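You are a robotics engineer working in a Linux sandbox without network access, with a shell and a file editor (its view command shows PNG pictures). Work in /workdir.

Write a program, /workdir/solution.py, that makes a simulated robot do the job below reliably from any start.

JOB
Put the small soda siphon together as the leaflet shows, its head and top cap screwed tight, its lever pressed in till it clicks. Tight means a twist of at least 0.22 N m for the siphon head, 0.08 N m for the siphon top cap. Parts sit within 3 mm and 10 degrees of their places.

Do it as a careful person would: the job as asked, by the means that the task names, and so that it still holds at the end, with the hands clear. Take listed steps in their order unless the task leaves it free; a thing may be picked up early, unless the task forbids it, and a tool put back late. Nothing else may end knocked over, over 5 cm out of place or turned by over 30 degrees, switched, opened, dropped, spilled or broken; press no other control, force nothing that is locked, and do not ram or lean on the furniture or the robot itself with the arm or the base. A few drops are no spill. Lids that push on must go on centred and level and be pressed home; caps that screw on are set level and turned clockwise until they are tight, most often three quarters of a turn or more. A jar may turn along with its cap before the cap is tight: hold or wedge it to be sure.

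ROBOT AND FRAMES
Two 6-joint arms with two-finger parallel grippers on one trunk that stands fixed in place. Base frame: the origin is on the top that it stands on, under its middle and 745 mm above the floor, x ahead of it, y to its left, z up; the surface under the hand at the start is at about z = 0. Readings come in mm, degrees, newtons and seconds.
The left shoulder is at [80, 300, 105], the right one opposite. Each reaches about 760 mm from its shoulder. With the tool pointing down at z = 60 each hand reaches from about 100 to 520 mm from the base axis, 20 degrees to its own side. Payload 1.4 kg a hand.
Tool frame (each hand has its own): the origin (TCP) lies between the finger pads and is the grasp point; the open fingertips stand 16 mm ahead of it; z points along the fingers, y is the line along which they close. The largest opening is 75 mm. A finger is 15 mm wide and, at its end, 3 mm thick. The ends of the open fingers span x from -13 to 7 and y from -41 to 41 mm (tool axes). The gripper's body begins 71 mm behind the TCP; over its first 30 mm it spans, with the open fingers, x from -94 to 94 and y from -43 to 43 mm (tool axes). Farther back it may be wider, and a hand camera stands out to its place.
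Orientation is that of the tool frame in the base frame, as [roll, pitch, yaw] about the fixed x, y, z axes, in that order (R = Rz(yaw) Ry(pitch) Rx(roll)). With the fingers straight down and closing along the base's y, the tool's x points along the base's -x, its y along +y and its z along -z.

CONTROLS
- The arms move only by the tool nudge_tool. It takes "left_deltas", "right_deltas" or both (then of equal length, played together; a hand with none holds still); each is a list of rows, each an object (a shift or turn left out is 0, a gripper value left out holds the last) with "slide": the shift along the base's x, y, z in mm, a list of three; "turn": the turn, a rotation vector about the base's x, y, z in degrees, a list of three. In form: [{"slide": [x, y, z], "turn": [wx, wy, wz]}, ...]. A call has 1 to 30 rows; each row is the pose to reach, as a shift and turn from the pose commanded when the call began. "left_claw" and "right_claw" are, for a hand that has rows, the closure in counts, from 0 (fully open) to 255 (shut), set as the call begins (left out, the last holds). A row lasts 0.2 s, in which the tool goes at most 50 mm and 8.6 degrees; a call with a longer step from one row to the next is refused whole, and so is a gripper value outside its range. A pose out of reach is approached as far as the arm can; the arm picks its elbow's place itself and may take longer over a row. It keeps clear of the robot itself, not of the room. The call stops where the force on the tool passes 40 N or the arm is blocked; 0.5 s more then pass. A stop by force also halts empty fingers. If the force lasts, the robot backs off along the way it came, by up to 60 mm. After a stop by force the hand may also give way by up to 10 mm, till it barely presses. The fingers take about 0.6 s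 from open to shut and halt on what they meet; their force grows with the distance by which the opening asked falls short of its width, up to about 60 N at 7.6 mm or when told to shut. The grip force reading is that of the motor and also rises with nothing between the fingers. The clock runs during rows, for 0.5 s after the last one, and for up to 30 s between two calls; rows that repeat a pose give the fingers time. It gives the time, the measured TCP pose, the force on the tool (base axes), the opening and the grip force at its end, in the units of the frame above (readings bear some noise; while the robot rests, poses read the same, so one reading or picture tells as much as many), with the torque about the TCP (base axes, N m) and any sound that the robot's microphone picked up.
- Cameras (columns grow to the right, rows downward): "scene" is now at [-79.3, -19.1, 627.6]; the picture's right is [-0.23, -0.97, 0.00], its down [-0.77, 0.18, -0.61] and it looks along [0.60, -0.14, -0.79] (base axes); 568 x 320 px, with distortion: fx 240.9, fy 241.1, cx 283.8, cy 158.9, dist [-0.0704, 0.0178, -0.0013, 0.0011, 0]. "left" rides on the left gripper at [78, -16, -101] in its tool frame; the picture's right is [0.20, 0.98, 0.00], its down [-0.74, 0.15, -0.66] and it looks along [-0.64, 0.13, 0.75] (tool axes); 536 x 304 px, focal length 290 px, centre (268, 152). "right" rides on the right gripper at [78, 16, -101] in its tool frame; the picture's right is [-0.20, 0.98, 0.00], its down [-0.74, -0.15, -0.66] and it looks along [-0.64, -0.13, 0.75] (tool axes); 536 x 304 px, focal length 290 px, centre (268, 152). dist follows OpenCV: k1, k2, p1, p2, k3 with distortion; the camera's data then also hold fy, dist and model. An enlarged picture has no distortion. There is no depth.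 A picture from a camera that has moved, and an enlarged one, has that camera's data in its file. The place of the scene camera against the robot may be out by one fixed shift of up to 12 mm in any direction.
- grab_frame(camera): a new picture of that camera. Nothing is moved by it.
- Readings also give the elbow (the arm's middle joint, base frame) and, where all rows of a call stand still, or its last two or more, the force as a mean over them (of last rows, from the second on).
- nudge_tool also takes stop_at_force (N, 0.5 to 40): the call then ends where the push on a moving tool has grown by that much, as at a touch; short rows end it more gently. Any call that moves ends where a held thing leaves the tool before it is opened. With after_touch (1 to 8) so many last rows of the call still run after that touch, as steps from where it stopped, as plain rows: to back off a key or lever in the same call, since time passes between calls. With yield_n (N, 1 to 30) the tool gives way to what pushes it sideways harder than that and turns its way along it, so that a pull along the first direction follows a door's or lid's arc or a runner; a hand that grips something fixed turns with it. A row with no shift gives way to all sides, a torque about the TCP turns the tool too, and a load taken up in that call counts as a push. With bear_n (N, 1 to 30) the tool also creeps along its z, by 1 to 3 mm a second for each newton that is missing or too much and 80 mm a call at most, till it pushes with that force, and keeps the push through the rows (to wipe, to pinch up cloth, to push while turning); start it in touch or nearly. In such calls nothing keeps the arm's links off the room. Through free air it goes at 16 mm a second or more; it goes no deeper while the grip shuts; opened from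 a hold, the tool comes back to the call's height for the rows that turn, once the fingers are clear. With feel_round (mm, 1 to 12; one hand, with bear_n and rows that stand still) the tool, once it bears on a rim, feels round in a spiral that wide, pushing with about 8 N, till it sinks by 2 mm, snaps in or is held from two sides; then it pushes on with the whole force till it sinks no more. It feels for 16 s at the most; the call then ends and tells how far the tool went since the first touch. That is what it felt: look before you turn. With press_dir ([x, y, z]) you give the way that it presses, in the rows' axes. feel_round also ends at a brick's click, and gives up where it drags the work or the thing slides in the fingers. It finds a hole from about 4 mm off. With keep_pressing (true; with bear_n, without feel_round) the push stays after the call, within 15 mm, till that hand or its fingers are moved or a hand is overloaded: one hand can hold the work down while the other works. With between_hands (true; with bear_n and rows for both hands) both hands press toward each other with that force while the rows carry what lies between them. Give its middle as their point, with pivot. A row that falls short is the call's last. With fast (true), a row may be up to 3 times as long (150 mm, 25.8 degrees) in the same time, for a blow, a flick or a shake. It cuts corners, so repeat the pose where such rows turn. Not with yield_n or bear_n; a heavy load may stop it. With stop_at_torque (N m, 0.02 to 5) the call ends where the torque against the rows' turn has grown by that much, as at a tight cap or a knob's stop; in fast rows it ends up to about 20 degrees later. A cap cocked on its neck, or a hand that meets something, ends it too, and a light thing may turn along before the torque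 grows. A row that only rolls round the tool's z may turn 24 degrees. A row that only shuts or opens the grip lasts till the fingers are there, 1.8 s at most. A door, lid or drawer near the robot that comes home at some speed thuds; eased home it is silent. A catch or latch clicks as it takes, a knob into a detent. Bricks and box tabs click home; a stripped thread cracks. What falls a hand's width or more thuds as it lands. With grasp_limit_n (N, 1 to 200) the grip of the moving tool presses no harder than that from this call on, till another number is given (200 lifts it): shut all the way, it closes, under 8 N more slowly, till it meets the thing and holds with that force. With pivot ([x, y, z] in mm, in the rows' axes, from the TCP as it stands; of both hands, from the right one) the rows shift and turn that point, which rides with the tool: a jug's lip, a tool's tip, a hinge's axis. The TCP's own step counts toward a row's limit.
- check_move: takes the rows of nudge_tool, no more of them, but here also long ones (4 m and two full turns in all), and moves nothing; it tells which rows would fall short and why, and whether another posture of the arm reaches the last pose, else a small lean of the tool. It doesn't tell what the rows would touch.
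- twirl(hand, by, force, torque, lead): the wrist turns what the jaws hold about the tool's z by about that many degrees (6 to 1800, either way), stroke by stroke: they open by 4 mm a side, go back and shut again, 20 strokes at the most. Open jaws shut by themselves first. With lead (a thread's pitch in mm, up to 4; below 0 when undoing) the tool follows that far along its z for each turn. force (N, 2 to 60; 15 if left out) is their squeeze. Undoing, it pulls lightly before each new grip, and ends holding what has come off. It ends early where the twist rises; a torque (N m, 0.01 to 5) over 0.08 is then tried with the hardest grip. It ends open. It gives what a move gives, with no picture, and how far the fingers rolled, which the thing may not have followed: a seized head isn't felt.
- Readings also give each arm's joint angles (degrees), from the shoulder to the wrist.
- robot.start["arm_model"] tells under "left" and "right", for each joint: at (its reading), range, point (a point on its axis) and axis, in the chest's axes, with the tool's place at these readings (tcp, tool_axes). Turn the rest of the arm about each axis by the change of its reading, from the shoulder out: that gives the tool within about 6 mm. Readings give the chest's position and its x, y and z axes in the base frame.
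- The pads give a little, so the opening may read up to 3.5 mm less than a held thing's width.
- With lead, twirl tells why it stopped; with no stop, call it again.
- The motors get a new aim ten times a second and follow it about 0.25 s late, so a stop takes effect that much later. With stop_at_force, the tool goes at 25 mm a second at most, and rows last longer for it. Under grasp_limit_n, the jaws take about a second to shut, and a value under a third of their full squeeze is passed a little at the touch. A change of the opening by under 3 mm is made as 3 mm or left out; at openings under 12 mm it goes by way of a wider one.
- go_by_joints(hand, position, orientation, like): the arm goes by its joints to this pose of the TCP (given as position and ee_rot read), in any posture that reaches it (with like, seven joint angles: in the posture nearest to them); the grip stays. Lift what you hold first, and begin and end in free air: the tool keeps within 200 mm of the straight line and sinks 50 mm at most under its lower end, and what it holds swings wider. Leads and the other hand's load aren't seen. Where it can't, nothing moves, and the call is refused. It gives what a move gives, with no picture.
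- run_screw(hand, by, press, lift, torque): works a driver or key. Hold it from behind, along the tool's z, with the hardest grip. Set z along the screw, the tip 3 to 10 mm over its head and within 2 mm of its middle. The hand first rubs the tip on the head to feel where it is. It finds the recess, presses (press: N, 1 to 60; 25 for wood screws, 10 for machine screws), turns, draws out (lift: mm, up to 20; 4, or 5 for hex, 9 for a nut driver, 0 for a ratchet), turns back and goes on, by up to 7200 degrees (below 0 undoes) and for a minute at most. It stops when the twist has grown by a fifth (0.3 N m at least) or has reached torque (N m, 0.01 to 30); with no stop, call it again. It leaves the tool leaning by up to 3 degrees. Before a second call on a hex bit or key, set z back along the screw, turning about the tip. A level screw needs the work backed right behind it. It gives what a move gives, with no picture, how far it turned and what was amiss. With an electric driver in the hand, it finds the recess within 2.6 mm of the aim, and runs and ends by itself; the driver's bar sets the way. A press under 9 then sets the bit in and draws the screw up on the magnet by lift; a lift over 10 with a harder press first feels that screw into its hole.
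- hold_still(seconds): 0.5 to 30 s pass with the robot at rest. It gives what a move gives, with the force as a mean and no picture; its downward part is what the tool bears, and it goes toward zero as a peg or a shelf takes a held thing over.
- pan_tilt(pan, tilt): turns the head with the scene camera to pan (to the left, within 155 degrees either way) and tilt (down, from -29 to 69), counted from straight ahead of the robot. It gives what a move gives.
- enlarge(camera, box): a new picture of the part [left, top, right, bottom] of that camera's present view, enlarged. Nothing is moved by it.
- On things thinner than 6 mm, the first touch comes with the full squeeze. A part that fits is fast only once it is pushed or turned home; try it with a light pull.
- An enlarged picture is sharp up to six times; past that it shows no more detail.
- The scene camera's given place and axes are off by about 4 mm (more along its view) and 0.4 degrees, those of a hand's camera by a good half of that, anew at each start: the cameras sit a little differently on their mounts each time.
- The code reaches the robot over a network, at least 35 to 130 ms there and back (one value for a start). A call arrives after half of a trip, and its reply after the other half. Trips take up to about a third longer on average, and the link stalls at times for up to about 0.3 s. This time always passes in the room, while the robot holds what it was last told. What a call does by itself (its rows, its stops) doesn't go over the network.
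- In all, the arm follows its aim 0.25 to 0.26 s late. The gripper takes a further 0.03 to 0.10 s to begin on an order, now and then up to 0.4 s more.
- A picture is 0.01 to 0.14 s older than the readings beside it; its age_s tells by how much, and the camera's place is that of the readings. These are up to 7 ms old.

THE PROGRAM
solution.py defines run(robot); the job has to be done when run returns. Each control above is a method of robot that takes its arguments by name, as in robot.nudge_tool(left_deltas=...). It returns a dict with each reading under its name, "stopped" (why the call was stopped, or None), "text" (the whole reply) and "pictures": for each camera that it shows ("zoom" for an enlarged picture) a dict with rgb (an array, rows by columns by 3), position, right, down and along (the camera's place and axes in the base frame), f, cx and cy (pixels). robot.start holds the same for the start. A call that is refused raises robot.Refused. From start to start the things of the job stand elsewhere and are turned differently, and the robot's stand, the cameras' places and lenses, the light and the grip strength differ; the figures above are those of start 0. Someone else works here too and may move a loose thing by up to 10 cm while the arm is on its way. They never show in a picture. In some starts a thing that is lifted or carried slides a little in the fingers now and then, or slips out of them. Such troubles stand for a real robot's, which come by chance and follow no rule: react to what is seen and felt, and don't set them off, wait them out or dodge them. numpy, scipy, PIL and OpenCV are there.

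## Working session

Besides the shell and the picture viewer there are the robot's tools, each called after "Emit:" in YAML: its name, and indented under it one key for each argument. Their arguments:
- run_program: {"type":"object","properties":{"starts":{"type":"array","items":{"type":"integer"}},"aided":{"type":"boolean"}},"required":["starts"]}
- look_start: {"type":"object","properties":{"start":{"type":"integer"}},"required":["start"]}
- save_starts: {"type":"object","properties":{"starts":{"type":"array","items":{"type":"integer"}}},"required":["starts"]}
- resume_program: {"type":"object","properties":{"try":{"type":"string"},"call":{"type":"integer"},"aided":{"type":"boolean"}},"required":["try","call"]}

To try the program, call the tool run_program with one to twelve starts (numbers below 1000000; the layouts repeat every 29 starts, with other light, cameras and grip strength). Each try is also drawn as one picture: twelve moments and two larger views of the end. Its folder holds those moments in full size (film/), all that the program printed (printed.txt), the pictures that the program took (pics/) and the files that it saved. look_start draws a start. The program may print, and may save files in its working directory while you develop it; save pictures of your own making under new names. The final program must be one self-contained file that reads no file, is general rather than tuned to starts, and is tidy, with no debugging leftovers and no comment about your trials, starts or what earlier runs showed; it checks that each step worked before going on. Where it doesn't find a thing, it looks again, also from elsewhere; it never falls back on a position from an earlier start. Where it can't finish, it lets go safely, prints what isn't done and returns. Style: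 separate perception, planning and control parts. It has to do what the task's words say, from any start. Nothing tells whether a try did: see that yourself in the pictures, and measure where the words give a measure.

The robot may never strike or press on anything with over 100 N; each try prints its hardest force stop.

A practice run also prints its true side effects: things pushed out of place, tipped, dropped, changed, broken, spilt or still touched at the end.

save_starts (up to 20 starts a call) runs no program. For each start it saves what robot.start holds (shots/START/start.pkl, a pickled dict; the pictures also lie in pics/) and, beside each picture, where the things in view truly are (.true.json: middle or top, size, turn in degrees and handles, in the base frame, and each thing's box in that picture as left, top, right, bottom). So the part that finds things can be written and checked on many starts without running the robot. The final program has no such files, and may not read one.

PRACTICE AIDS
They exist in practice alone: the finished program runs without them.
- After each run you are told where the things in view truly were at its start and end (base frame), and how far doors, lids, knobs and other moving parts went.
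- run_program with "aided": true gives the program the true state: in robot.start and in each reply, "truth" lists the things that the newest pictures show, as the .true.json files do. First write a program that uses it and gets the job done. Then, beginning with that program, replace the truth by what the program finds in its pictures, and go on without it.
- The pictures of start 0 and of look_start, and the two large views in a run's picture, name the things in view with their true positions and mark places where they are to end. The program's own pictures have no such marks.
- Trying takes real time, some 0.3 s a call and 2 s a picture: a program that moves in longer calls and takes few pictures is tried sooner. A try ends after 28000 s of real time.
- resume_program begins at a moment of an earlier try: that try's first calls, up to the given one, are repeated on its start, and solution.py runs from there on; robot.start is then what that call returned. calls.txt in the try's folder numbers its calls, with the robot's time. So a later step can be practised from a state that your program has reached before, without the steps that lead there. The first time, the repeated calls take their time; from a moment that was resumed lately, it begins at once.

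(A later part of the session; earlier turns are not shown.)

```bash
cd /workdir; ls; wc -l src/*; cat build.sh; cat src/a_geom.py src/b_shapes.py src/c_parts.py
```

```text
__pycache__
bak
build.sh
dev.py
exp.py
exp_off.py
last.sh
lg.py
m1.py
m10.py
m11.py
m12.py
m2.py
m3.py
m4.py
m5.py
m6.py
m7.py
m8.py
m9.py
m9b.py
mont.py
off.py
pics
plot.py
runs
shots
solution.py
src
start0
t1.py
t2.py
t3.py
t4.py
t5.py
t6.py
t7.py
t8.py
tmp
tr.py
  197 src/a_geom.py
  191 src/b_shapes.py
  103 src/c_parts.py
  231 src/d_vision.py
  113 src/e_calib.py
   57 src/f_scene.py
  146 src/f_sight.py
  174 src/g_collide.py
  149 src/h_plan.py
  207 src/k_hand.py
  143 src/m_moves.py
  145 src/x_dev.py
 1856 total
cd /workdir; cat src/[a-w]_*.py src/x_dev.py exp.py > solution.py; python3 -m py_compile solution.py
import copy
import math
import time

import cv2
import numpy as np
from scipy import ndimage
from scipy.spatial.transform import Rotation

# =====================================================================================
# Geometry: poses are 4 x 4 matrices, lengths are millimetres, angles are degrees
# =====================================================================================

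SIDES = ('left', 'right')
EX, EY, EZ = np.eye(3)


def other(side):
    return 'right' if side == 'left' else 'left'


def unit(v):
    v = np.asarray(v, float)
    return v / max(np.linalg.norm(v), 1e-12)


def norm(v):
    return float(np.linalg.norm(v))


def wrap(angle):
    return (angle + 180.0) % 360.0 - 180.0


def cross(a, b):
    return np.array([a[1] * b[2] - a[2] * b[1], a[2] * b[0] - a[0] * b[2], a[0] * b[1] - a[1] * b[0]])


def rot(vector):
    """The rotation matrix of a rotation vector."""
    return cv2.Rodrigues(np.radians(np.asarray(vector, float)))[0]


def rotvec(matrix):
    return Rotation.from_matrix(matrix[:3, :3]).as_rotvec(degrees=True)


def rot_x(angle):
    c, s = math.cos(math.radians(angle)), math.sin(math.radians(angle))
    return np.array([[1, 0, 0], [0, c, -s], [0, s, c]])


def rot_y(angle):
    c, s = math.cos(math.radians(angle)), math.sin(math.radians(angle))
    return np.array([[c, 0, s], [0, 1, 0], [-s, 0, c]])


def rot_z(angle):
    c, s = math.cos(math.radians(angle)), math.sin(math.radians(angle))
    return np.array([[c, -s, 0], [s, c, 0], [0, 0, 1]])


def pose(position=(0, 0, 0), rotation=None):
    T = np.eye(4)
    T[:3, 3] = position
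    if rotation is not None:
        T[:3, :3] = rotation
    return T


def inv(T):
    return pose(-T[:3, :3].T @ T[:3, 3], T[:3, :3].T)


def apply(T, points):
    return np.asarray(points, float) @ T[:3, :3].T + T[:3, 3]


def shifted(T, by):
    return pose(T[:3, 3] + by, T[:3, :3])


def turned(T, rotation, about):
    """T turned by a rotation matrix about a point."""
    return pose(about + rotation @ (T[:3, 3] - about), rotation @ T[:3, :3])


def angle_between(a, b):
    return math.degrees(math.atan2(norm(cross(a, b)), float(np.dot(a, b))))


def align(a, b):
    """The smallest rotation that takes direction a to direction b."""
    axis = cross(unit(a), unit(b))
    if norm(axis) < 1e-9:
        if np.dot(a, b) > 0:
            return np.eye(3)
        axis = cross(a, EX if abs(unit(a)[0]) < 0.9 else EY)
    return rot(unit(axis) * angle_between(a, b))


def heading(v):
    return math.degrees(math.atan2(v[1], v[0]))


def direction(angle):
    return np.array([math.cos(math.radians(angle)), math.sin(math.radians(angle)), 0.0])


def gap(A, B):
    """Distance and angle between two poses."""
    cosine = (np.trace(A[:3, :3].T @ B[:3, :3]) - 1) / 2
    return norm(A[:3, 3] - B[:3, 3]), math.degrees(math.acos(min(1.0, max(-1.0, cosine))))


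def blend(A, B, t):
    turn = rotvec(B[:3, :3] @ A[:3, :3].T)
    return pose(A[:3, 3] + t * (B[:3, 3] - A[:3, 3]), rot(turn * t) @ A[:3, :3])


def hand_rotation(yaw, lean):
    """Fingers that close level and lean from straight down toward the heading yaw."""
    return rot_z(yaw) @ rot_y(180.0 - lean)


# =====================================================================================
# Kinematics: joints are (swing, shoulder, elbow, wrist pitch, wrist yaw, roll)
# =====================================================================================

ARM_BASE = {'left': np.array([60.0, 300.0, 105.0]), 'right': np.array([60.0, -300.0, 105.0])}
SHOULDER_OUT, UPPER_ARM, WRIST_LINK = 20.0, 264.0, 74.0
FOREARM, FOREARM_BEND = math.hypot(60, 245), math.degrees(math.atan2(60, 245))
WRIST_TO_TCP = np.array([44.0, 0.0, 166.3])
JOINT_LOW = np.array([-148.0, -88.0, 2.0, -88.0, -88.0, -118.0])
JOINT_HIGH = np.array([148.0, 118.0, 175.0, 88.0, 88.0, 118.0])
JOINT_SPRING = np.radians([80.0, 80.0, 80.0, 10.0, 10.0, 10.0])
JOINT_FRICTION = np.array([0.3, 0.45, 0.45, 0.05, 0.04, 0.04])


def joint_frames(side, q):
    """Frames at the shoulder, the elbow, the wrist's pitch joint, the wrist's middle and the TCP."""
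    swing = rot_z(q[0])
    shoulder = pose(ARM_BASE[side] + swing[:, 0] * SHOULDER_OUT, swing @ rot_y(q[1]))
    elbow = pose(apply(shoulder, (0, 0, UPPER_ARM)), swing @ rot_y(q[1] + q[2]))
    pitch = pose(apply(elbow, (-60, 0, 245)), swing @ rot_y(q[1] + q[2] + q[3]))
    wrist = pose(apply(pitch, (0, 0, WRIST_LINK)), pitch[:3, :3] @ rot_x(q[4]))
    tool = wrist[:3, :3] @ rot_z(q[5])
    return shoulder, elbow, pitch, wrist, pose(wrist[:3, 3] + tool @ WRIST_TO_TCP, tool)


def forward(side, q):
    return joint_frames(side, q)[-1]


def inverse(side, T):
    """The joint angles that reach a TCP pose, whatever their limits; None where the arm is too short."""
    w = T[:3, 3] - T[:3, :3] @ WRIST_TO_TCP - ARM_BASE[side]
    swing = heading(w)
    R = rot_z(-swing) @ T[:3, :3]
    yaw = math.degrees(math.asin(max(-1.0, min(1.0, -R[1, 2]))))
    pitch = math.degrees(math.atan2(R[0, 2], R[2, 2]))
    pitch += 360.0 if pitch < -60 else 0.0
    roll = math.degrees(math.atan2(R[1, 0], R[1, 1]))
    out = math.hypot(w[0], w[1]) - SHOULDER_OUT - WRIST_LINK * math.sin(math.radians(pitch))
    up = w[2] - WRIST_LINK * math.cos(math.radians(pitch))
    cosine = (out * out + up * up - UPPER_ARM ** 2 - FOREARM ** 2) / (2 * UPPER_ARM * FOREARM)
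    if abs(cosine) > 1:
        return None
    bend = math.acos(cosine)
    shoulder = math.degrees(math.atan2(out, up) - math.atan2(FOREARM * math.sin(bend), UPPER_ARM + FOREARM * cosine))
    elbow = math.degrees(bend) + FOREARM_BEND
    return np.array([swing, shoulder, elbow, pitch - shoulder - elbow, yaw, roll])


def levers(side, q, point):
    """Each joint's torque (N m) for a unit force (N) at a point of the tool's frame and for a unit torque, along x, y and z."""
    shoulder, elbow, pitch, wrist, tool = joint_frames(side, q)
    axes = np.array([EZ, shoulder[:3, 1], elbow[:3, 1], pitch[:3, 1], wrist[:3, 0], wrist[:3, 2]])
    centres = np.array([ARM_BASE[side]] + [F[:3, 3] for F in (shoulder, elbow, pitch, wrist, wrist)])
    return np.c_[np.cross(axes, apply(tool, point) - centres) / 1000, axes]


def joint_margin(q):
    """How far the nearest joint is from its limit, or the elbow from a straight arm."""
    if q is None:
        return -180.0
    return float(min(np.min(q - JOINT_LOW), np.min(JOINT_HIGH - q), q[2] - FOREARM_BEND - 12.0))


def read_joints(side, reply):
    j = reply[side + '_joint angles']
    s = -1.0 if side == 'left' else 1.0
    return np.array([s * j[0], j[1], j[3], j[4], s * (j[5] - 90.0), s * j[6]])


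def read_pose(side, reply):
    return pose(reply[side + '_position'], Rotation.from_euler('xyz', reply[side + '_ee_rot'], degrees=True).as_matrix())


# =====================================================================================
# Shapes: solids that know their inside and the edges that they show to an eye
# =====================================================================================

def _spaced(length, step):
    n = max(2, int(length / step))
    return (np.arange(n) + 0.5) / n


def _segment(a, b, step, weight=1.0):
    t = _spaced(norm(b - a), step)
    return a + t[:, None] * (b - a), np.tile(unit(b - a), (len(t), 1)), np.full(len(t), weight)


def _ring(r, z, step, weight=1.0):
    a = 2 * np.pi * _spaced(2 * np.pi * r, step)
    c, s = np.cos(a), np.sin(a)
    return np.c_[r * c, r * s, np.full(len(a), z)], np.c_[-s, c, 0 * a], np.full(len(a), weight)


def _limbs(r0, z0, r1, z1, eye, step, weight=1.0):
    """The two outlines of a cone's piece that stands on the z axis."""
    slope = (r1 - r0) / (z1 - z0)
    cosine = (r0 + slope * (eye[2] - z0)) / max(math.hypot(eye[0], eye[1]), 1e-6)
    if abs(cosine) >= 1:
        return []
    sides = [direction(heading(eye) + sign * math.degrees(math.acos(cosine))) for sign in (-1, 1)]
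    return [_segment(r0 * d + z0 * EZ, r1 * d + z1 * EZ, step, weight) for d in sides]


class Lathe:
    """A solid of revolution. Its profile is a list of (radius, height, weight of the ring's edge there)."""

    CELL = 0.1

    def __init__(self, profile, frame=None, outline=1.0):
        self.profile = np.array(profile, float)
        self.frame = np.eye(4) if frame is None else frame
        self.outline = outline
        self.low = self.profile[:, 1].min() - 1
        cells = (self.profile[:, :2] - (0, self.low)) / self.CELL
        self.raster = np.zeros((int(cells[:, 1].max()) + 10, int(cells[:, 0].max()) + 10), np.uint8)
        cv2.fillPoly(self.raster, [np.round(cells * 16).astype(np.int32)], 1, shift=4)
        self.raster = cv2.erode(self.raster, np.ones((3, 3), np.uint8))

    def inside(self, points):
        p = apply(inv(self.frame), points)
        col = np.minimum((np.hypot(p[..., 0], p[..., 1]) / self.CELL + 0.5).astype(int), self.raster.shape[1] - 1)
        row = np.clip(((p[..., 2] - self.low) / self.CELL + 0.5).astype(int), 0, self.raster.shape[0] - 1)
        return self.raster[row, col] > 0

    def edges(self, eye, step):
        eye = apply(inv(self.frame), eye)
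        found = [_ring(r, z, step, w) for r, z, w in self.profile if w > 0]
        for (r0, z0, _), (r1, z1, _) in zip(self.profile[:-1], self.profile[1:]):
            if z1 - z0 > 0.9 and self.outline:
                found += _limbs(r0, z0, r1, z1, eye, step, self.outline)
        return [(apply(self.frame, p), t @ self.frame[:3, :3].T, w) for p, t, w in found]


def rod(a, b, radius, end=0.0):
    a, b = np.array(a, float), np.array(b, float)
    length = norm(b - a)
    return Lathe([(0, 0, 0), (radius, 0, 0), (radius, length, end), (0, length, 0)], pose(a, align(EZ, b - a)))


class Coil:
    """A wire wound about the z axis. Its course is a list of (turns, height)."""

    def __init__(self, radius, wire, course):
        self.radius, self.wire, self.course = radius, wire, np.array(course, float)

    def _centre(self, turns):
        angle = 2 * np.pi * turns
        return np.stack([self.radius * np.cos(angle), self.radius * np.sin(angle), np.interp(turns, *self.course.T)], -1)

    def inside(self, points):
        turns = (np.arctan2(points[..., 1], points[..., 0]) / (2 * np.pi) % 1)[..., None] + np.arange(math.ceil(self.course[-1, 0]))
        up = np.abs(np.interp(turns, *self.course.T, right=1e3) - points[..., 2:]).min(-1)
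        return np.hypot(up, np.hypot(points[..., 0], points[..., 1]) - self.radius) < self.wire - 0.1

    def edges(self, eye, step):
        turns = _spaced(2 * np.pi * self.radius * self.course[-1, 0], step) * self.course[-1, 0]
        centres = self._centre(turns)
        tangents = (self._centre(turns + 1e-4) - centres) / (2e-4 * np.pi * self.radius)
        out = np.cross(tangents, eye - centres)
        out *= self.wire / np.linalg.norm(out, axis=1)[:, None]
        return [(centres + sign * out, tangents, np.ones(len(turns))) for sign in (-1, 1)]


class Block:
    """A convex solid between two end faces with the same number of corners."""

    def __init__(self, first, second, weight=1.0):
        self.first, self.second, self.weight = np.array(first, float), np.array(second, float), weight
        middle = np.vstack([self.first, self.second]).mean(0)
        n = len(self.first)
        faces = [self.first, self.second]
        faces += [np.array([self.first[i], self.first[(i + 1) % n], self.second[(i + 1) % n], self.second[i]]) for i in range(n)]
        self.planes = []
        for face in faces:
            normal = unit(cross(face[2] - face[0], face[-1] - face[1]))
            normal *= np.sign(normal @ (face.mean(0) - middle))
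            self.planes.append(np.append(normal, -normal @ face.mean(0)))
        self.planes = np.array(self.planes)

    def inside(self, points, skin=0.15):
        return (points @ self.planes[:, :3].T + self.planes[:, 3]).max(-1) < -skin

    def edges(self, eye, step):
        if not self.weight:
            return []
        pairs = list(zip(self.first, self.second))
        for face in (self.first, self.second):
            pairs += list(zip(face, np.roll(face, 1, 0)))
        return [_segment(a, b, step, self.weight) for a, b in pairs]


def box(x0, x1, y0, y1, z0, z1, weight=1.0):
    return Block(*[[(x, y0, z0), (x, y1, z0), (x, y1, z1), (x, y0, z1)] for x in (x0, x1)], weight)


class Shape:
    """Solids joined together, less a cut, with further straight edges."""

    RAY = np.cumsum(np.r_[0.5, 0.3 * 1.055 ** np.arange(56)])

    def __init__(self, solids, middle, cut=None, lines=()):
        self.solids, self.middle, self.cut = solids, np.array(middle, float), cut
        self.lines = np.array(lines, float)

    def inside(self, points):
        hit = np.any([s.inside(points) for s in self.solids], 0)
        return hit & ~self.cut.inside(points, -0.1) if self.cut else hit

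    def around(self, middle):
        """The same shape, to be fitted about another point."""
        twin = copy.copy(self)
        twin.middle = np.array(middle, float)
        return twin

    def hides(self, points, eye):
        ray = eye - points
        ray /= np.linalg.norm(ray, axis=1)[:, None]
        return self.inside(points[:, None] + self.RAY[None, :, None] * ray[:, None]).any(1)

    def edges(self, eye, step):
        """Points, tangents and weights of the edges that the eye sees."""
        found = [e for s in self.solids for e in s.edges(eye, step)] + [_segment(a, b, step) for a, b in self.lines]
        points, tangents, weights = (np.concatenate(c) for c in zip(*found))
        keep = ~self.hides(points, eye)
        if self.cut:
            keep &= ~self.cut.inside(points)
        return points[keep], tangents[keep], weights[keep]


class Group(Shape):
    """Shapes fixed to each other, each with its pose."""

    def __init__(self, members, middle):
        self.members, self.middle = members, np.array(middle, float)

    def inside(self, points):
        return np.any([shape.inside(apply(inv(T), points)) for shape, T in self.members], 0)

    def edges(self, eye, step):
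        found = []
        for shape, T in self.members:
            points, tangents, weights = shape.edges(apply(inv(T), eye), step)
            points, keep = apply(T, points), np.ones(len(points), bool)
            for cover, where in self.members:
                if cover is not shape and keep.any():
                    keep[keep] = ~cover.hides(apply(inv(where), points[keep]), apply(inv(where), eye))
            found.append((points[keep], tangents[keep] @ T[:3, :3].T, weights[keep]))
        return tuple(np.concatenate(c) for c in zip(*found))


class Squashed(Shape):
    """A soft shape, pressed together along its y to a share of its width."""

    def __init__(self, shape, share):
        self.shape, self.scale, self.middle = shape, np.array([1, share, 1]), shape.middle

    def inside(self, points):
        return self.shape.inside(points / self.scale)

    def edges(self, eye, step):
        points, tangents, weights = self.shape.edges(eye / self.scale, step)
        return points * self.scale, tangents * self.scale, weights


# =====================================================================================
# The parts. Each has its origin at its foot and z upward, as it sits in the siphon
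# =====================================================================================

def _head():
    body = Lathe([(0, 25, 0), (15.3, 25, 0), (15.3, 1.2, 1), (16.3, 0, 0.6), (20, 0, 1), (20, 30, 1), (13, 33, 0.7),
                  (13, 59, 1), (8.7, 59, 0.8), (8, 58, 0.4), (8, 34, 0), (0, 34, 0)])
    spout = [rod((14, 0, 24.8), (44, 0, 28.6), 4.0), rod((44, 0, 28.6), (55.5, 0, 13.5), 4.0, 1.0)]
    lines = [[(-12.6, -3.3, 46), (-12.6, 3.3, 46)]]
    for y in (-3.3, 3.3):
        lines += [[(-12.6, y, 46), (-12.6, y, 59)], [(-12.6, y, 59), (-8, y, 59)]]
    return Shape([body] + spout, (0, 0, 35), box(-20, -4, -3.3, 3.3, 46, 70), lines)


def _lever():
    ring = Lathe([(3.1, 0, 0), (7, 0, 1), (7, 5, 1), (3.7, 5, 0.5), (3.1, 4.4, 1)])
    ends = [[(x, -6.7, 0.1), (x, 6.7, 0.1), (x, 6.7, top), (x, -6.7, top)] for x, top in ((20.7, 9.1), (58.8, 13.4))]
    return Shape([ring, box(6, 21, -2.45, 2.45, 0, 5), Block(*ends, 0.6)], (22, 0, 4))


SHAPES = {
    'bottle': Shape([Lathe([(0, 0, 0), (31, 0, 0.3), (33, 3, 0), (33, 121, 0), (28.8, 137, 0), (14.1, 156.6, 0), (14.1, 172, 0),
                            (14.9, 172, 1), (14.9, 183.5, 0.7), (14.3, 185, 0.5), (9.3, 185, 0.4), (9, 160, 0), (0, 160, 0)])],
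                    (0, 0, 178)),
    'seal': Shape([Lathe([(4.5, 0, 0), (8.5, 0, 1), (8.5, 6, 0), (14, 6, 1), (14, 11, 1), (5.6, 11, 0.7), (4.5, 10, 1)])], (0, 0, 8)),
    'tube': Shape([Lathe([(0, 0, 0), (2.8, 0, 1), (4, 4, 0), (4, 165, 0), (10.8, 165, 1), (10.8, 168, 1), (6, 168, 0.5), (6, 175, 0.5),
                          (5, 176, 0.5), (0, 176, 0)])], (0, 0, 168)),
    'head': _head(),
    'plunger': Shape([Lathe([(0, 0, 0), (6.8, 0, 1), (6.8, 3, 0), (7, 3, 1), (7, 12.2, 1), (2.55, 12.2, 0.5), (2.55, 37.1, 0.5),
                             (1.7, 38, 0.5), (0, 38, 0)])], (0, 0, 15)),
    'lever': _lever(),
    'spring': Shape([Coil(5.3, 0.75, [(0, 0.75), (0.75, 1.05), (5.2, 13.95), (5.95, 14.25)])], (0, 0, 7.5)),
    'cap': Shape([Lathe([(0, 0, 0), (17, 0, 1), (17, 23.2, 1), (12, 25.7, 0), (6, 27.4, 0), (0, 28, 0)])], (0, 0, 14)),
    'stand': Shape([Lathe([(0, 0, 0), (40, 0, 1), (40, 10, 0.5), (38, 12, 0.5), (21, 12, 0.5), (21, 50, 1), (5, 50, 0.5)])], (0, 0, 25)),
}


def finger_shape(opening, edges=False):
    """Both fingers in the tool's frame: as a cover for what lies behind them, or with the edges that their camera sees."""
    solids, lines = [], []
    for s in (-1, 1):
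        def at(x, out, z):
            return x, s * (opening / 2 + out), z

        def section(back, z, inner, outer):
            return [at(back, inner, z), at(6.3, inner, z), at(6.3, outer, z), at(back, outer, z)]
        if edges:
            outer = [at(5.85, 2.75, 14.3), at(5.85, 7.5, -12.2), at(5.9, 25.1, -54.3), at(5.9, 25.1, -62.2)]
            lines += list(zip(outer, outer[1:]))
            if opening > 40:
                lines += [(at(5.85, -0.4, 14.3), at(-7.7, 0, 14.3)), (at(-7.7, 0, 14.3), at(-42, 1.65, -25.7))]
        else:
            middle = section(-31, -12, 0.5, 8.2)
            solids += [Block(section(-7.7, 15, -0.4, 3.2), middle, 0), Block(middle, section(-75, -62, 2.5, 29), 0)]
    return Shape(solids or [box(0, 1, 0, 1, -200, -199, 0)], (0, 0, -5), lines=lines)


def _stack(radius, low, high, step=None):
    heights = np.linspace(low, high, max(2, int((high - low) / (step or 0.8 * radius)) + 2))
    return [(0, 0, z, radius) for z in heights]


def _wreath(radius, size, z, count=8):
    return [(*(radius - size) * direction(360 * k / count)[:2], z, size) for k in range(count)]


class Part:
    """A part: the balls that cover it, where and how hard it is gripped, and the height of its foot in the finished siphon."""

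    def __init__(self, name, balls, width, grip, depth, squeeze, leans, seat, entry, weight=0.0, centre=(0, 0, 0)):
        self.name, self.shape, self.balls = name, SHAPES[name], np.array(balls, float)
        self.width, self.grip, self.depth, self.squeeze = width, np.array(grip, float), np.array(depth, float), squeeze
        self.leans, self.seat, self.entry = leans, seat, entry
        self.weight, self.centre = weight, centre
        self.round = name not in ('head', 'lever')


PARTS = {part.name: part for part in [
    Part('bottle', _stack(34, 30, 118, 15) + _wreath(34, 12, 11) + [(0, 0, 140, 22)] + _stack(15.5, 160, 172) + _wreath(15.5, 6, 180, 6),
         width=66, grip=(0, 0, 106), depth=(-1, 0, 5), squeeze=50, leans=(60, 68, 76), seat=0, entry=0, weight=3.8, centre=(0, 0, 80)),
    Part('seal', _wreath(14, 4, 7.5) + [(0, 0, 5.5, 5.5)],
         width=28, grip=(0, 0, 9.2), depth=(2, 0, 12.5), squeeze=15, leans=(26, 32, 38), seat=179, entry=185),
    Part('tube', _stack(4.5, 4.5, 160, 8) + [(0, 0, 167, 11)],
         width=12, grip=(0, 0, 173.5), depth=(2.5, 0, 10.5), squeeze=25, leans=(60, 66, 72), seat=25, entry=190),
    Part('head', _wreath(20.5, 9, 8) + _wreath(20.5, 9, 23) + _stack(13.5, 36, 47) + _wreath(13.5, 5, 55, 6)
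         + [(26, 0, 26.5, 5), (35, 0, 27.5, 5), (44, 0, 28, 5), (49, 0, 22, 5), (55, 0, 15, 5.5)],
         width=26, grip=(0, 0, 49), depth=(-1, 0, 8), squeeze=45, leans=(40, 50, 60), seat=172.5, entry=201, weight=0.7, centre=(3, 0, 25)),
    Part('plunger', [(0, 0, 6.5, 7.5)] + _stack(3, 15, 35, 5),
         width=5.1, grip=(0, 0, 33.5), depth=(1, 0, 10.5), squeeze=20, leans=(36, 41, 47), seat=205, entry=231.5),
    Part('lever', _wreath(7.2, 3, 2.5, 5) + [(11, 0, 2.5, 3.5), (17, 0, 2.5, 3.5)] + [(x, 0, 6.5, 7.5) for x in (26, 35, 44, 54)],
         width=13.2, grip=(30, 0, 8), depth=(1, 0, 12), squeeze=45, leans=(36, 41, 47), seat=218, entry=243),
    Part('spring', [(0, 0, 6, 6.8), (0, 0, 10, 6.8)],
         width=12, grip=(0, 0, 12), depth=(1.5, 0, 11.5), squeeze=12, leans=(36, 41, 47), seat=223, entry=243),
    Part('cap', _wreath(17.3, 8, 7.5) + _wreath(17.3, 8, 18) + [(0, 0, 17, 11)],
         width=34, grip=(0, 0, 16), depth=(-1, 0, 7), squeeze=30, leans=(38, 44, 52), seat=223, entry=243),
]}


RESTS = {name: [np.eye(4)] for name in PARTS}
RESTS['head'] = [pose((0, 0, height), rot_y(tilt) @ rot_z(sign * roll)) for tilt, roll, height in ((103.6, 69, 26.5), (89.5, 73, 20))
                 for sign in (1, -1)]
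```

```bash
cd /workdir; cat src/d_vision.py src/e_calib.py
```

```text
# =====================================================================================
# Perception: fitting shapes to the edges in pictures
# =====================================================================================

TONES = np.array([[0.3, 0.5, 0.2], [1.1, -1.1, 0.0], [0.65, 0.65, -1.3]], np.float32).T


class View:
    """A picture with its camera. The camera's frame has x to the right, y down and z along the view."""

    def __init__(self, picture, frame=None):
        self.rgb = np.ascontiguousarray(picture['rgb'])
        self.frame = self.given_frame(picture) if frame is None else frame
        self.f = np.array([picture['f'], picture.get('fy', picture['f'])], float)
        self.centre = np.array([picture['cx'], picture['cy']], float) - 0.5
        self.dist = np.array(picture['dist'], float) if picture.get('dist') is not None else None
        self.size = np.array(self.rgb.shape[1::-1])
        self.covers = []
        self._tone = {}

    @staticmethod
    def given_frame(picture):
        u, _, vt = np.linalg.svd(np.array([picture['right'], picture['down'], picture['along']], float).T)
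        return pose(picture['position'], u @ vt)

    @property
    def eye(self):
        return self.frame[:3, 3]

    def project(self, points):
        p = (np.asarray(points, float) - self.eye) @ self.frame[:3, :3]
        xy = p[..., :2] / np.maximum(p[..., 2:], 1.0)
        if self.dist is not None:
            k1, k2, p1, p2, k3 = self.dist
            x, y = xy[..., 0], xy[..., 1]
            r2 = np.minimum(x * x + y * y, 4.0)
            scale = 1 + r2 * (k1 + r2 * (k2 + r2 * k3))
            xy = np.stack([x * scale + 2 * p1 * x * y + p2 * (r2 + 2 * x * x),
                           y * scale + p1 * (r2 + 2 * y * y) + 2 * p2 * x * y], -1)
        return xy * self.f + self.centre

    def ray(self, pixel):
        xy = (np.asarray(pixel, float) - self.centre) / self.f
        if self.dist is not None:
            xy = cv2.undistortPoints(xy.reshape(1, 1, 2), np.eye(3), self.dist).ravel()
        return unit(self.frame[:3, :3] @ np.append(xy, 1.0))

    def on_level(self, pixel, height):
        d = self.ray(pixel)
        return self.eye + d * (height - self.eye[2]) / min(d[2], -1e-3)

    def depth(self, point):
        return float((point - self.eye) @ self.frame[:3, 2])

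    def scale(self, point):
        """Pixels to the millimetre."""
        return self.f[0] / max(self.depth(point), 20.0)

    def holds(self, pixels, border=3):
        return np.all((pixels >= border) & (pixels <= self.size - 1 - border), -1)

    def smooth(self, blur):
        if blur not in self._tone:
            self._tone[blur] = cv2.GaussianBlur(self.rgb.astype(np.float32), (0, 0), blur) + 25.0
        return self._tone[blur]

    def tone(self, blur):
        """Brightness and two colour differences, all relative, so that the exposure matters little."""
        return np.log(self.smooth(blur)) @ TONES


class Edges:
    """The edges of a shape that one view should show."""

    def __init__(self, view, shape, T, spacing=5.0, covers=()):
        step = max(spacing / view.scale(apply(T, shape.middle)), 0.25)
        points, tangents, weights = shape.edges(apply(inv(T), view.eye), step)
        world = apply(T, points)
        keep = view.holds(view.project(world)) & ((world - view.eye) @ view.frame[:3, 2] > 5)
        for cover, where in list(covers) + view.covers:
            back = inv(where)
            if keep.any():
                keep[keep] = ~cover.hides(apply(back, world[keep]), apply(back, view.eye))
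        self.view, self.points, self.tangents, self.weights = view, points[keep], tangents[keep], weights[keep]

    def __len__(self):
        return len(self.points)

    def pixels(self, T):
        """Where the edge points lie in the picture, and the normals there."""
        at = self.view.project(apply(T, self.points))
        along = self.view.project(apply(T, self.points + 0.05 * self.tangents)) - at
        along /= np.maximum(np.linalg.norm(along, axis=1)[:, None], 1e-9)
        return at, np.c_[-along[:, 1], along[:, 0]]

    def search(self, T, reach):
        """Along each normal: the offset of the likeliest edge in the picture, and how clear that edge is."""
        at, normals = self.pixels(T)
        steps = np.arange(-math.ceil(reach) - 1.0, math.ceil(reach) + 1.01, 0.5)
        picture = self.view.smooth(0.8 if reach < 5 else 1.2)
        profile = 0
        for slide in (-2.0, 0.0, 2.0):
            grid = (at + slide * np.c_[normals[:, 1], -normals[:, 0]])[:, None] + steps[None, :, None] * normals[:, None]
            profile = profile + cv2.remap(picture, grid.astype(np.float32), None, cv2.INTER_LINEAR, borderMode=cv2.BORDER_REPLICATE) / 3
        slope = np.linalg.norm(((profile[:, 2:] - profile[:, :-2]) / profile.mean(1, keepdims=True)) @ TONES, axis=2)
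        peak = (slope[:, 1:-1] >= slope[:, :-2]) & (slope[:, 1:-1] > slope[:, 2:])
        clear = slope[:, 1:-1] ** 2 / (slope[:, 1:-1] ** 2 + 0.035 ** 2)
        best = np.argmax(peak * np.sqrt(slope[:, 1:-1]) * clear * np.exp(-(steps[2:-2] / reach) ** 2), 1)
        i = np.arange(len(at))
        a, b, c = slope[i, best], slope[i, best + 1], slope[i, best + 2]
        offset = steps[2:-2][best] + 0.25 * np.clip((a - c) / np.minimum(a - 2 * b + c, -1e-9), -1, 1)
        return at + offset[:, None] * normals, normals, clear[i, best] * peak[i, best]


class Fit:
    """A fitted pose, with the share of its edges that were found and its covariance (shift, turn)."""

    def __init__(self, T, score=0.0, count=0, covariance=None):
        self.T, self.score, self.count = T, score, count
        self.covariance = np.eye(6) * 1e4 if covariance is None else covariance

    @property
    def position(self):
        return self.T[:3, 3]

    @property
    def axis(self):
        return self.T[:3, 2]


def stiffness(shift=10.0, lean=5.0, spin=10.0, axis=EZ, rise=None):
    """The weight of a guess at a pose, from its spread across and along an axis."""
    along = np.outer(axis, axis)
    across = np.eye(3) - along
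    K = np.zeros((6, 6))
    K[:3, :3] = across / shift ** 2 + along / (shift if rise is None else rise) ** 2
    K[3:, 3:] = across / lean ** 2 + along / spin ** 2
    return K


def refine(views, shape, start, guess=None, K=None, reaches=(8, 5, 3, 2, 1.5), covers=()):
    """Move a shape till its edges lie on those of the pictures. The guess, with its weight K, steadies it."""
    T = start.copy()
    guess = start if guess is None else guess
    K = stiffness() if K is None else K
    H = K
    for reach in reaches:
        edges = [e for e in (Edges(v, shape, T, covers=covers) for v in views) if len(e) > 3]
        if not edges:
            return Fit(T)
        for _ in range(2):
            marks = [e.search(T, reach) for e in edges]
            for _ in range(3):
                middle = apply(T, shape.middle)
                H = K.copy()
                g = K @ np.r_[apply(guess, shape.middle) - middle, rotvec(guess[:3, :3] @ T[:3, :3].T)]
                for e, (target, normals, clear) in zip(edges, marks):
                    world = apply(T, e.points)
                    at = e.view.project(world)
                    miss = ((target - at) * normals).sum(1)
                    push = np.stack([((e.view.project(world + 0.01 * d) - at) * normals).sum(1) * 100 for d in np.eye(3)], 1)
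                    J = np.c_[push, np.radians(np.cross(world - middle, push))]
                    spread = 0.3 * reach
                    w = e.weights * clear / (1 + (miss / spread) ** 2) ** 2 / (spread + 0.5) ** 2
                    H += (J.T * w) @ J
                    g += J.T @ (w * miss)
                step = np.linalg.solve(H, g)
                T = shifted(turned(T, rot(step[3:]), middle), step[:3])
    score, count = judge(views, shape, T, covers)
    return Fit(T, score, count, np.linalg.inv(H))


def judge(views, shape, T, covers=()):
    """The share of a shape's edges that the pictures show in their places, and the number looked for."""
    found = total = 0.0
    for e in (Edges(v, shape, T, covers=covers) for v in views):
        if len(e):
            target, normals, clear = e.search(T, 3.0)
            miss = ((target - e.pixels(T)[0]) * normals).sum(1)
            found += float((e.weights * clear * np.exp(-(miss / 1.3) ** 2)).sum())
            total += float(e.weights.sum())
    return found / max(total, 8.0), total


def direction_maps(view, shrink):
    """For eight directions: how much like an edge across that direction each pixel of the shrunk picture is."""
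    key = ('directions', shrink)
    if key not in view._tone:
        tone = cv2.resize(view.tone(0.8 if shrink < 2 else 1.2), None, fx=1 / shrink, fy=1 / shrink, interpolation=cv2.INTER_AREA)
        gx, gy = (cv2.Sobel(tone, cv2.CV_32F, *d, scale=1 / 8) for d in ((1, 0), (0, 1)))
        xx, yy, xy = (gx * gx).sum(2), (gy * gy).sum(2), (gx * gy).sum(2)
        maps = []
        for a in np.arange(8) * np.pi / 8:
            across = (xx - yy) * math.cos(2 * a) + 2 * xy * math.sin(2 * a)
            likeness = np.maximum(across / (xx + yy + 0.035 ** 2), 0) ** 1.5
            maps.append(cv2.GaussianBlur(cv2.dilate(likeness.astype(np.float32), np.ones((2, 2), np.uint8)), (0, 0), 0.8))
        view._tone[key] = maps
    return view._tone[key]


def slide_search(view, shape, T, reach, shrink=2, covers=(), keep=2):
    """Slide a shape's edges over the picture by up to reach millimetres; gives the best (score, pose) pairs."""
    edges = Edges(view, shape, T, spacing=3.0 * shrink, covers=covers)
    if len(edges) < 8:
        return []
    middle = apply(T, shape.middle)
    n = min(int(reach * view.scale(middle) / shrink) + 1, 150)
    maps = [cv2.copyMakeBorder(m, n + 1, n + 1, n + 1, n + 1, cv2.BORDER_CONSTANT, value=0.15) for m in direction_maps(view, shrink)]
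    at, normals = edges.pixels(T)
    bins = np.round(np.arctan2(normals[:, 1], normals[:, 0]) * 8 / np.pi).astype(int) % 8
    total = np.zeros((2 * n + 1, 2 * n + 1), np.float32)
    for (x, y), b, w in zip(np.round((at + 0.5) / shrink).astype(int), bins, edges.weights):
        total += np.float32(w) * maps[b][y + 1:y + 2 * n + 2, x + 1:x + 2 * n + 2]
    total /= edges.weights.sum()
    found = []
    for _ in range(keep):
        y, x = np.unravel_index(np.argmax(total), total.shape)
        ray = view.ray(view.project(middle) + shrink * np.array([x - n, y - n]))
        found.append((float(total[y, x]), shifted(T, view.eye + ray * norm(middle - view.eye) - middle)))
        total[max(y - 3, 0):y + 4, max(x - 3, 0):x + 4] = 0
    return found


def locate(views, shape, guesses, reach, K, covers=(), tries=4, shrink=2):
    """Find a shape near any of the guessed poses. The first view is searched, and all of them fit it."""
    starts = [(score, T, guess) for guess in guesses for score, T in slide_search(views[0], shape, guess, reach, shrink, covers)]
    starts.sort(key=lambda s: -s[0])
    fits = [refine(views, shape, T, guess, K, covers=covers) for _, T, guess in starts[:tries]]
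    return max(fits, key=lambda f: f.score, default=Fit(guesses[0]))


# =====================================================================================
# Perception: where the hands truly are, learnt from things that stand on the table
# =====================================================================================

class ArmModel:
    """The errors of an arm's readings: six joint offsets, then a shift and a turn each of its base and of its tool."""

    MEAN = np.array([-0.15, 0.9, -0.2, 0, 0, 0, 0, 0, -3, -0.1, -0.8, -0.1, -0.9, 0.2, -2.5, 0, 0.4, 0])
    SPREAD = np.array([0.4, 0.5, 0.4, 2.5, 2.5, 2.5, 12, 12, 12, 0.4, 0.3, 0.3, 0.7, 0.7, 0.7, 0.25, 0.25, 0.25])

    def __init__(self, side):
        self.side = side
        self.set(self.MEAN.copy())

    def set(self, values):
        self.values, self.offsets = values, values[:6]
        self.base = shifted(turned(np.eye(4), rot(values[9:12]), ARM_BASE[self.side]), values[6:9])
        self.tool = pose(values[12:15], rot(values[15:18]))

    def true_pose(self, joints):
        return self.base @ forward(self.side, joints + self.offsets) @ self.tool

    def joints_for(self, T):
        """The joint readings at which the hand truly has this pose, or None."""
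        joints = inverse(self.side, inv(self.base) @ T @ inv(self.tool))
        return None if joints is None else joints - self.offsets

    def predict(self, joints, point, axis):
        """Where a point and a direction of the tool's frame truly are, and how these depend on the errors."""
        shoulder, elbow, pitch, wrist, tool = (self.base @ F for F in joint_frames(self.side, joints + self.offsets))
        T = tool @ self.tool
        foot = ARM_BASE[self.side] + self.values[6:9]
        point, axis = apply(T, point), T[:3, :3] @ axis
        hinges = [(self.base[:3, 2], foot)] + [(F[:3, 1], F[:3, 3]) for F in (shoulder, elbow, pitch)]
        hinges += [(wrist[:3, 0], wrist[:3, 3]), (wrist[:3, 2], wrist[:3, 3])]
        hinges += [(a, foot) for a in np.eye(3)] + [(a, T[:3, 3]) for a in T[:3, :3].T]
        axes, centres = (np.array(c) for c in zip(*hinges))
        turns = np.c_[np.radians(np.cross(axes, point - centres)), np.cross(axes, axis)[:, :2]]
        shifts = np.c_[np.vstack([np.eye(3), tool[:3, :3].T]), np.zeros((6, 2))]
        return np.r_[point, np.degrees(axis[:2])], np.vstack([turns[:6], shifts[:3], turns[6:9], shifts[3:], turns[9:]]).T


class Calibration:
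    """Both arms' errors, fitted to all sightings of landmarks: upright things of known height that have not moved."""

    FLOOR = np.diag(np.array([0.35, 0.35, 0.3, 0.2, 0.2]) ** 2)
    TILT = np.array([[1, 0, 0, 0, 0, 0], [0, 1, 0, 0, 0, 0], [0, 0, 1, 0, 0, 0], [0, 0, 0, 0, 1, 0], [0, 0, 0, -1, 0, 0]], float)
    COLUMNS = {'left': slice(0, 18), 'right': slice(18, 36)}

    def __init__(self):
        self.models = {side: ArmModel(side) for side in SIDES}
        self.landmarks, self.sightings = [], []
        self.covariance = None
        for side in SIDES:
            usual = pose((400, ARM_BASE[side][1], 110), hand_rotation(0, 0))
            mark = self.new_landmark(usual[:2, 3] + (-1.2, 0), 2.0)
            self.sightings.append((side, inverse(side, usual), np.zeros(3), -EZ, usual[2, 3] - 4, mark, np.diag([0.3, 0.3, 0.3, 0, 0])))
        self.solve(3)

    def new_landmark(self, place, spread=25.0):
        self.landmarks.append({'place': np.array(place[:2], float), 'first': np.array(place[:2], float), 'spread': spread})
        return len(self.landmarks) - 1

    def _linearise(self, side, joints, point, axis, height, mark):
        seen, slopes = self.models[side].predict(joints, point, axis)
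        J = np.zeros((5, 36 + 2 * len(self.landmarks)))
        J[:, self.COLUMNS[side]] = slopes
        J[:2, 36 + 2 * mark:38 + 2 * mark] = -np.eye(2)
        return seen - np.r_[self.landmarks[mark]['place'], height, 0, 0], J

    def solve(self, rounds=2):
        spread = np.r_[ArmModel.SPREAD, ArmModel.SPREAD, np.repeat([m['spread'] for m in self.landmarks], 2)]
        for _ in range(rounds):
            away = [self.models[side].values - ArmModel.MEAN for side in SIDES] + [m['place'] - m['first'] for m in self.landmarks]
            H, g = np.diag(spread ** -2), -np.concatenate(away) / spread ** 2
            for n, (*sighting, weight) in enumerate(self.sightings):
                miss, J = self._linearise(*sighting)
                if n < len(self.sightings) - 1 or _ > 0:
                    weight = weight / (1 + miss @ weight @ miss / 16)
                H += J.T @ weight @ J
                g -= J.T @ weight @ miss
            self.covariance = np.linalg.inv(H)
            step = self.covariance @ g
            for side in SIDES:
                self.models[side].set(self.models[side].values + step[self.COLUMNS[side]])
            for mark, move in zip(self.landmarks, step[36:].reshape(-1, 2)):
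                mark['place'] += move

    def add(self, side, joints, fit, middle, mark):
        """Learn from a fit of a standing thing. Gives its landmark: the old one, a new one if it moved, None if it is not standing."""
        back = inv(self.models[side].true_pose(joints))
        place = apply(fit.T, middle)
        sighting = side, joints, apply(back, place), back[:3, :3] @ fit.axis, middle[2]
        noise = self.TILT @ fit.covariance @ self.TILT.T * 4 + self.FLOOR
        for fresh in ([] if mark is None else [False]) + [True]:
            if fresh:
                mark = self.new_landmark(place)
                self.solve(1)
            miss, J = self._linearise(*sighting, mark)
            if miss @ np.linalg.solve(J @ self.covariance @ J.T + noise, miss) < 45:
                self.sightings.append((*sighting, mark, np.linalg.inv(noise)))
                self.solve()
                return mark
        return None

    def doubt(self, side, joints):
        """The standard errors of the TCP's place (mm) and of its lean (degrees)."""
        slopes = self.models[side].predict(joints, np.zeros(3), self.models[side].true_pose(joints)[2, :3])[1]
        columns = self.COLUMNS[side]
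        variance = np.diag(slopes @ self.covariance[columns, columns] @ slopes.T)
        return math.sqrt(variance[:3].sum()), math.sqrt(variance[3:].sum())
```

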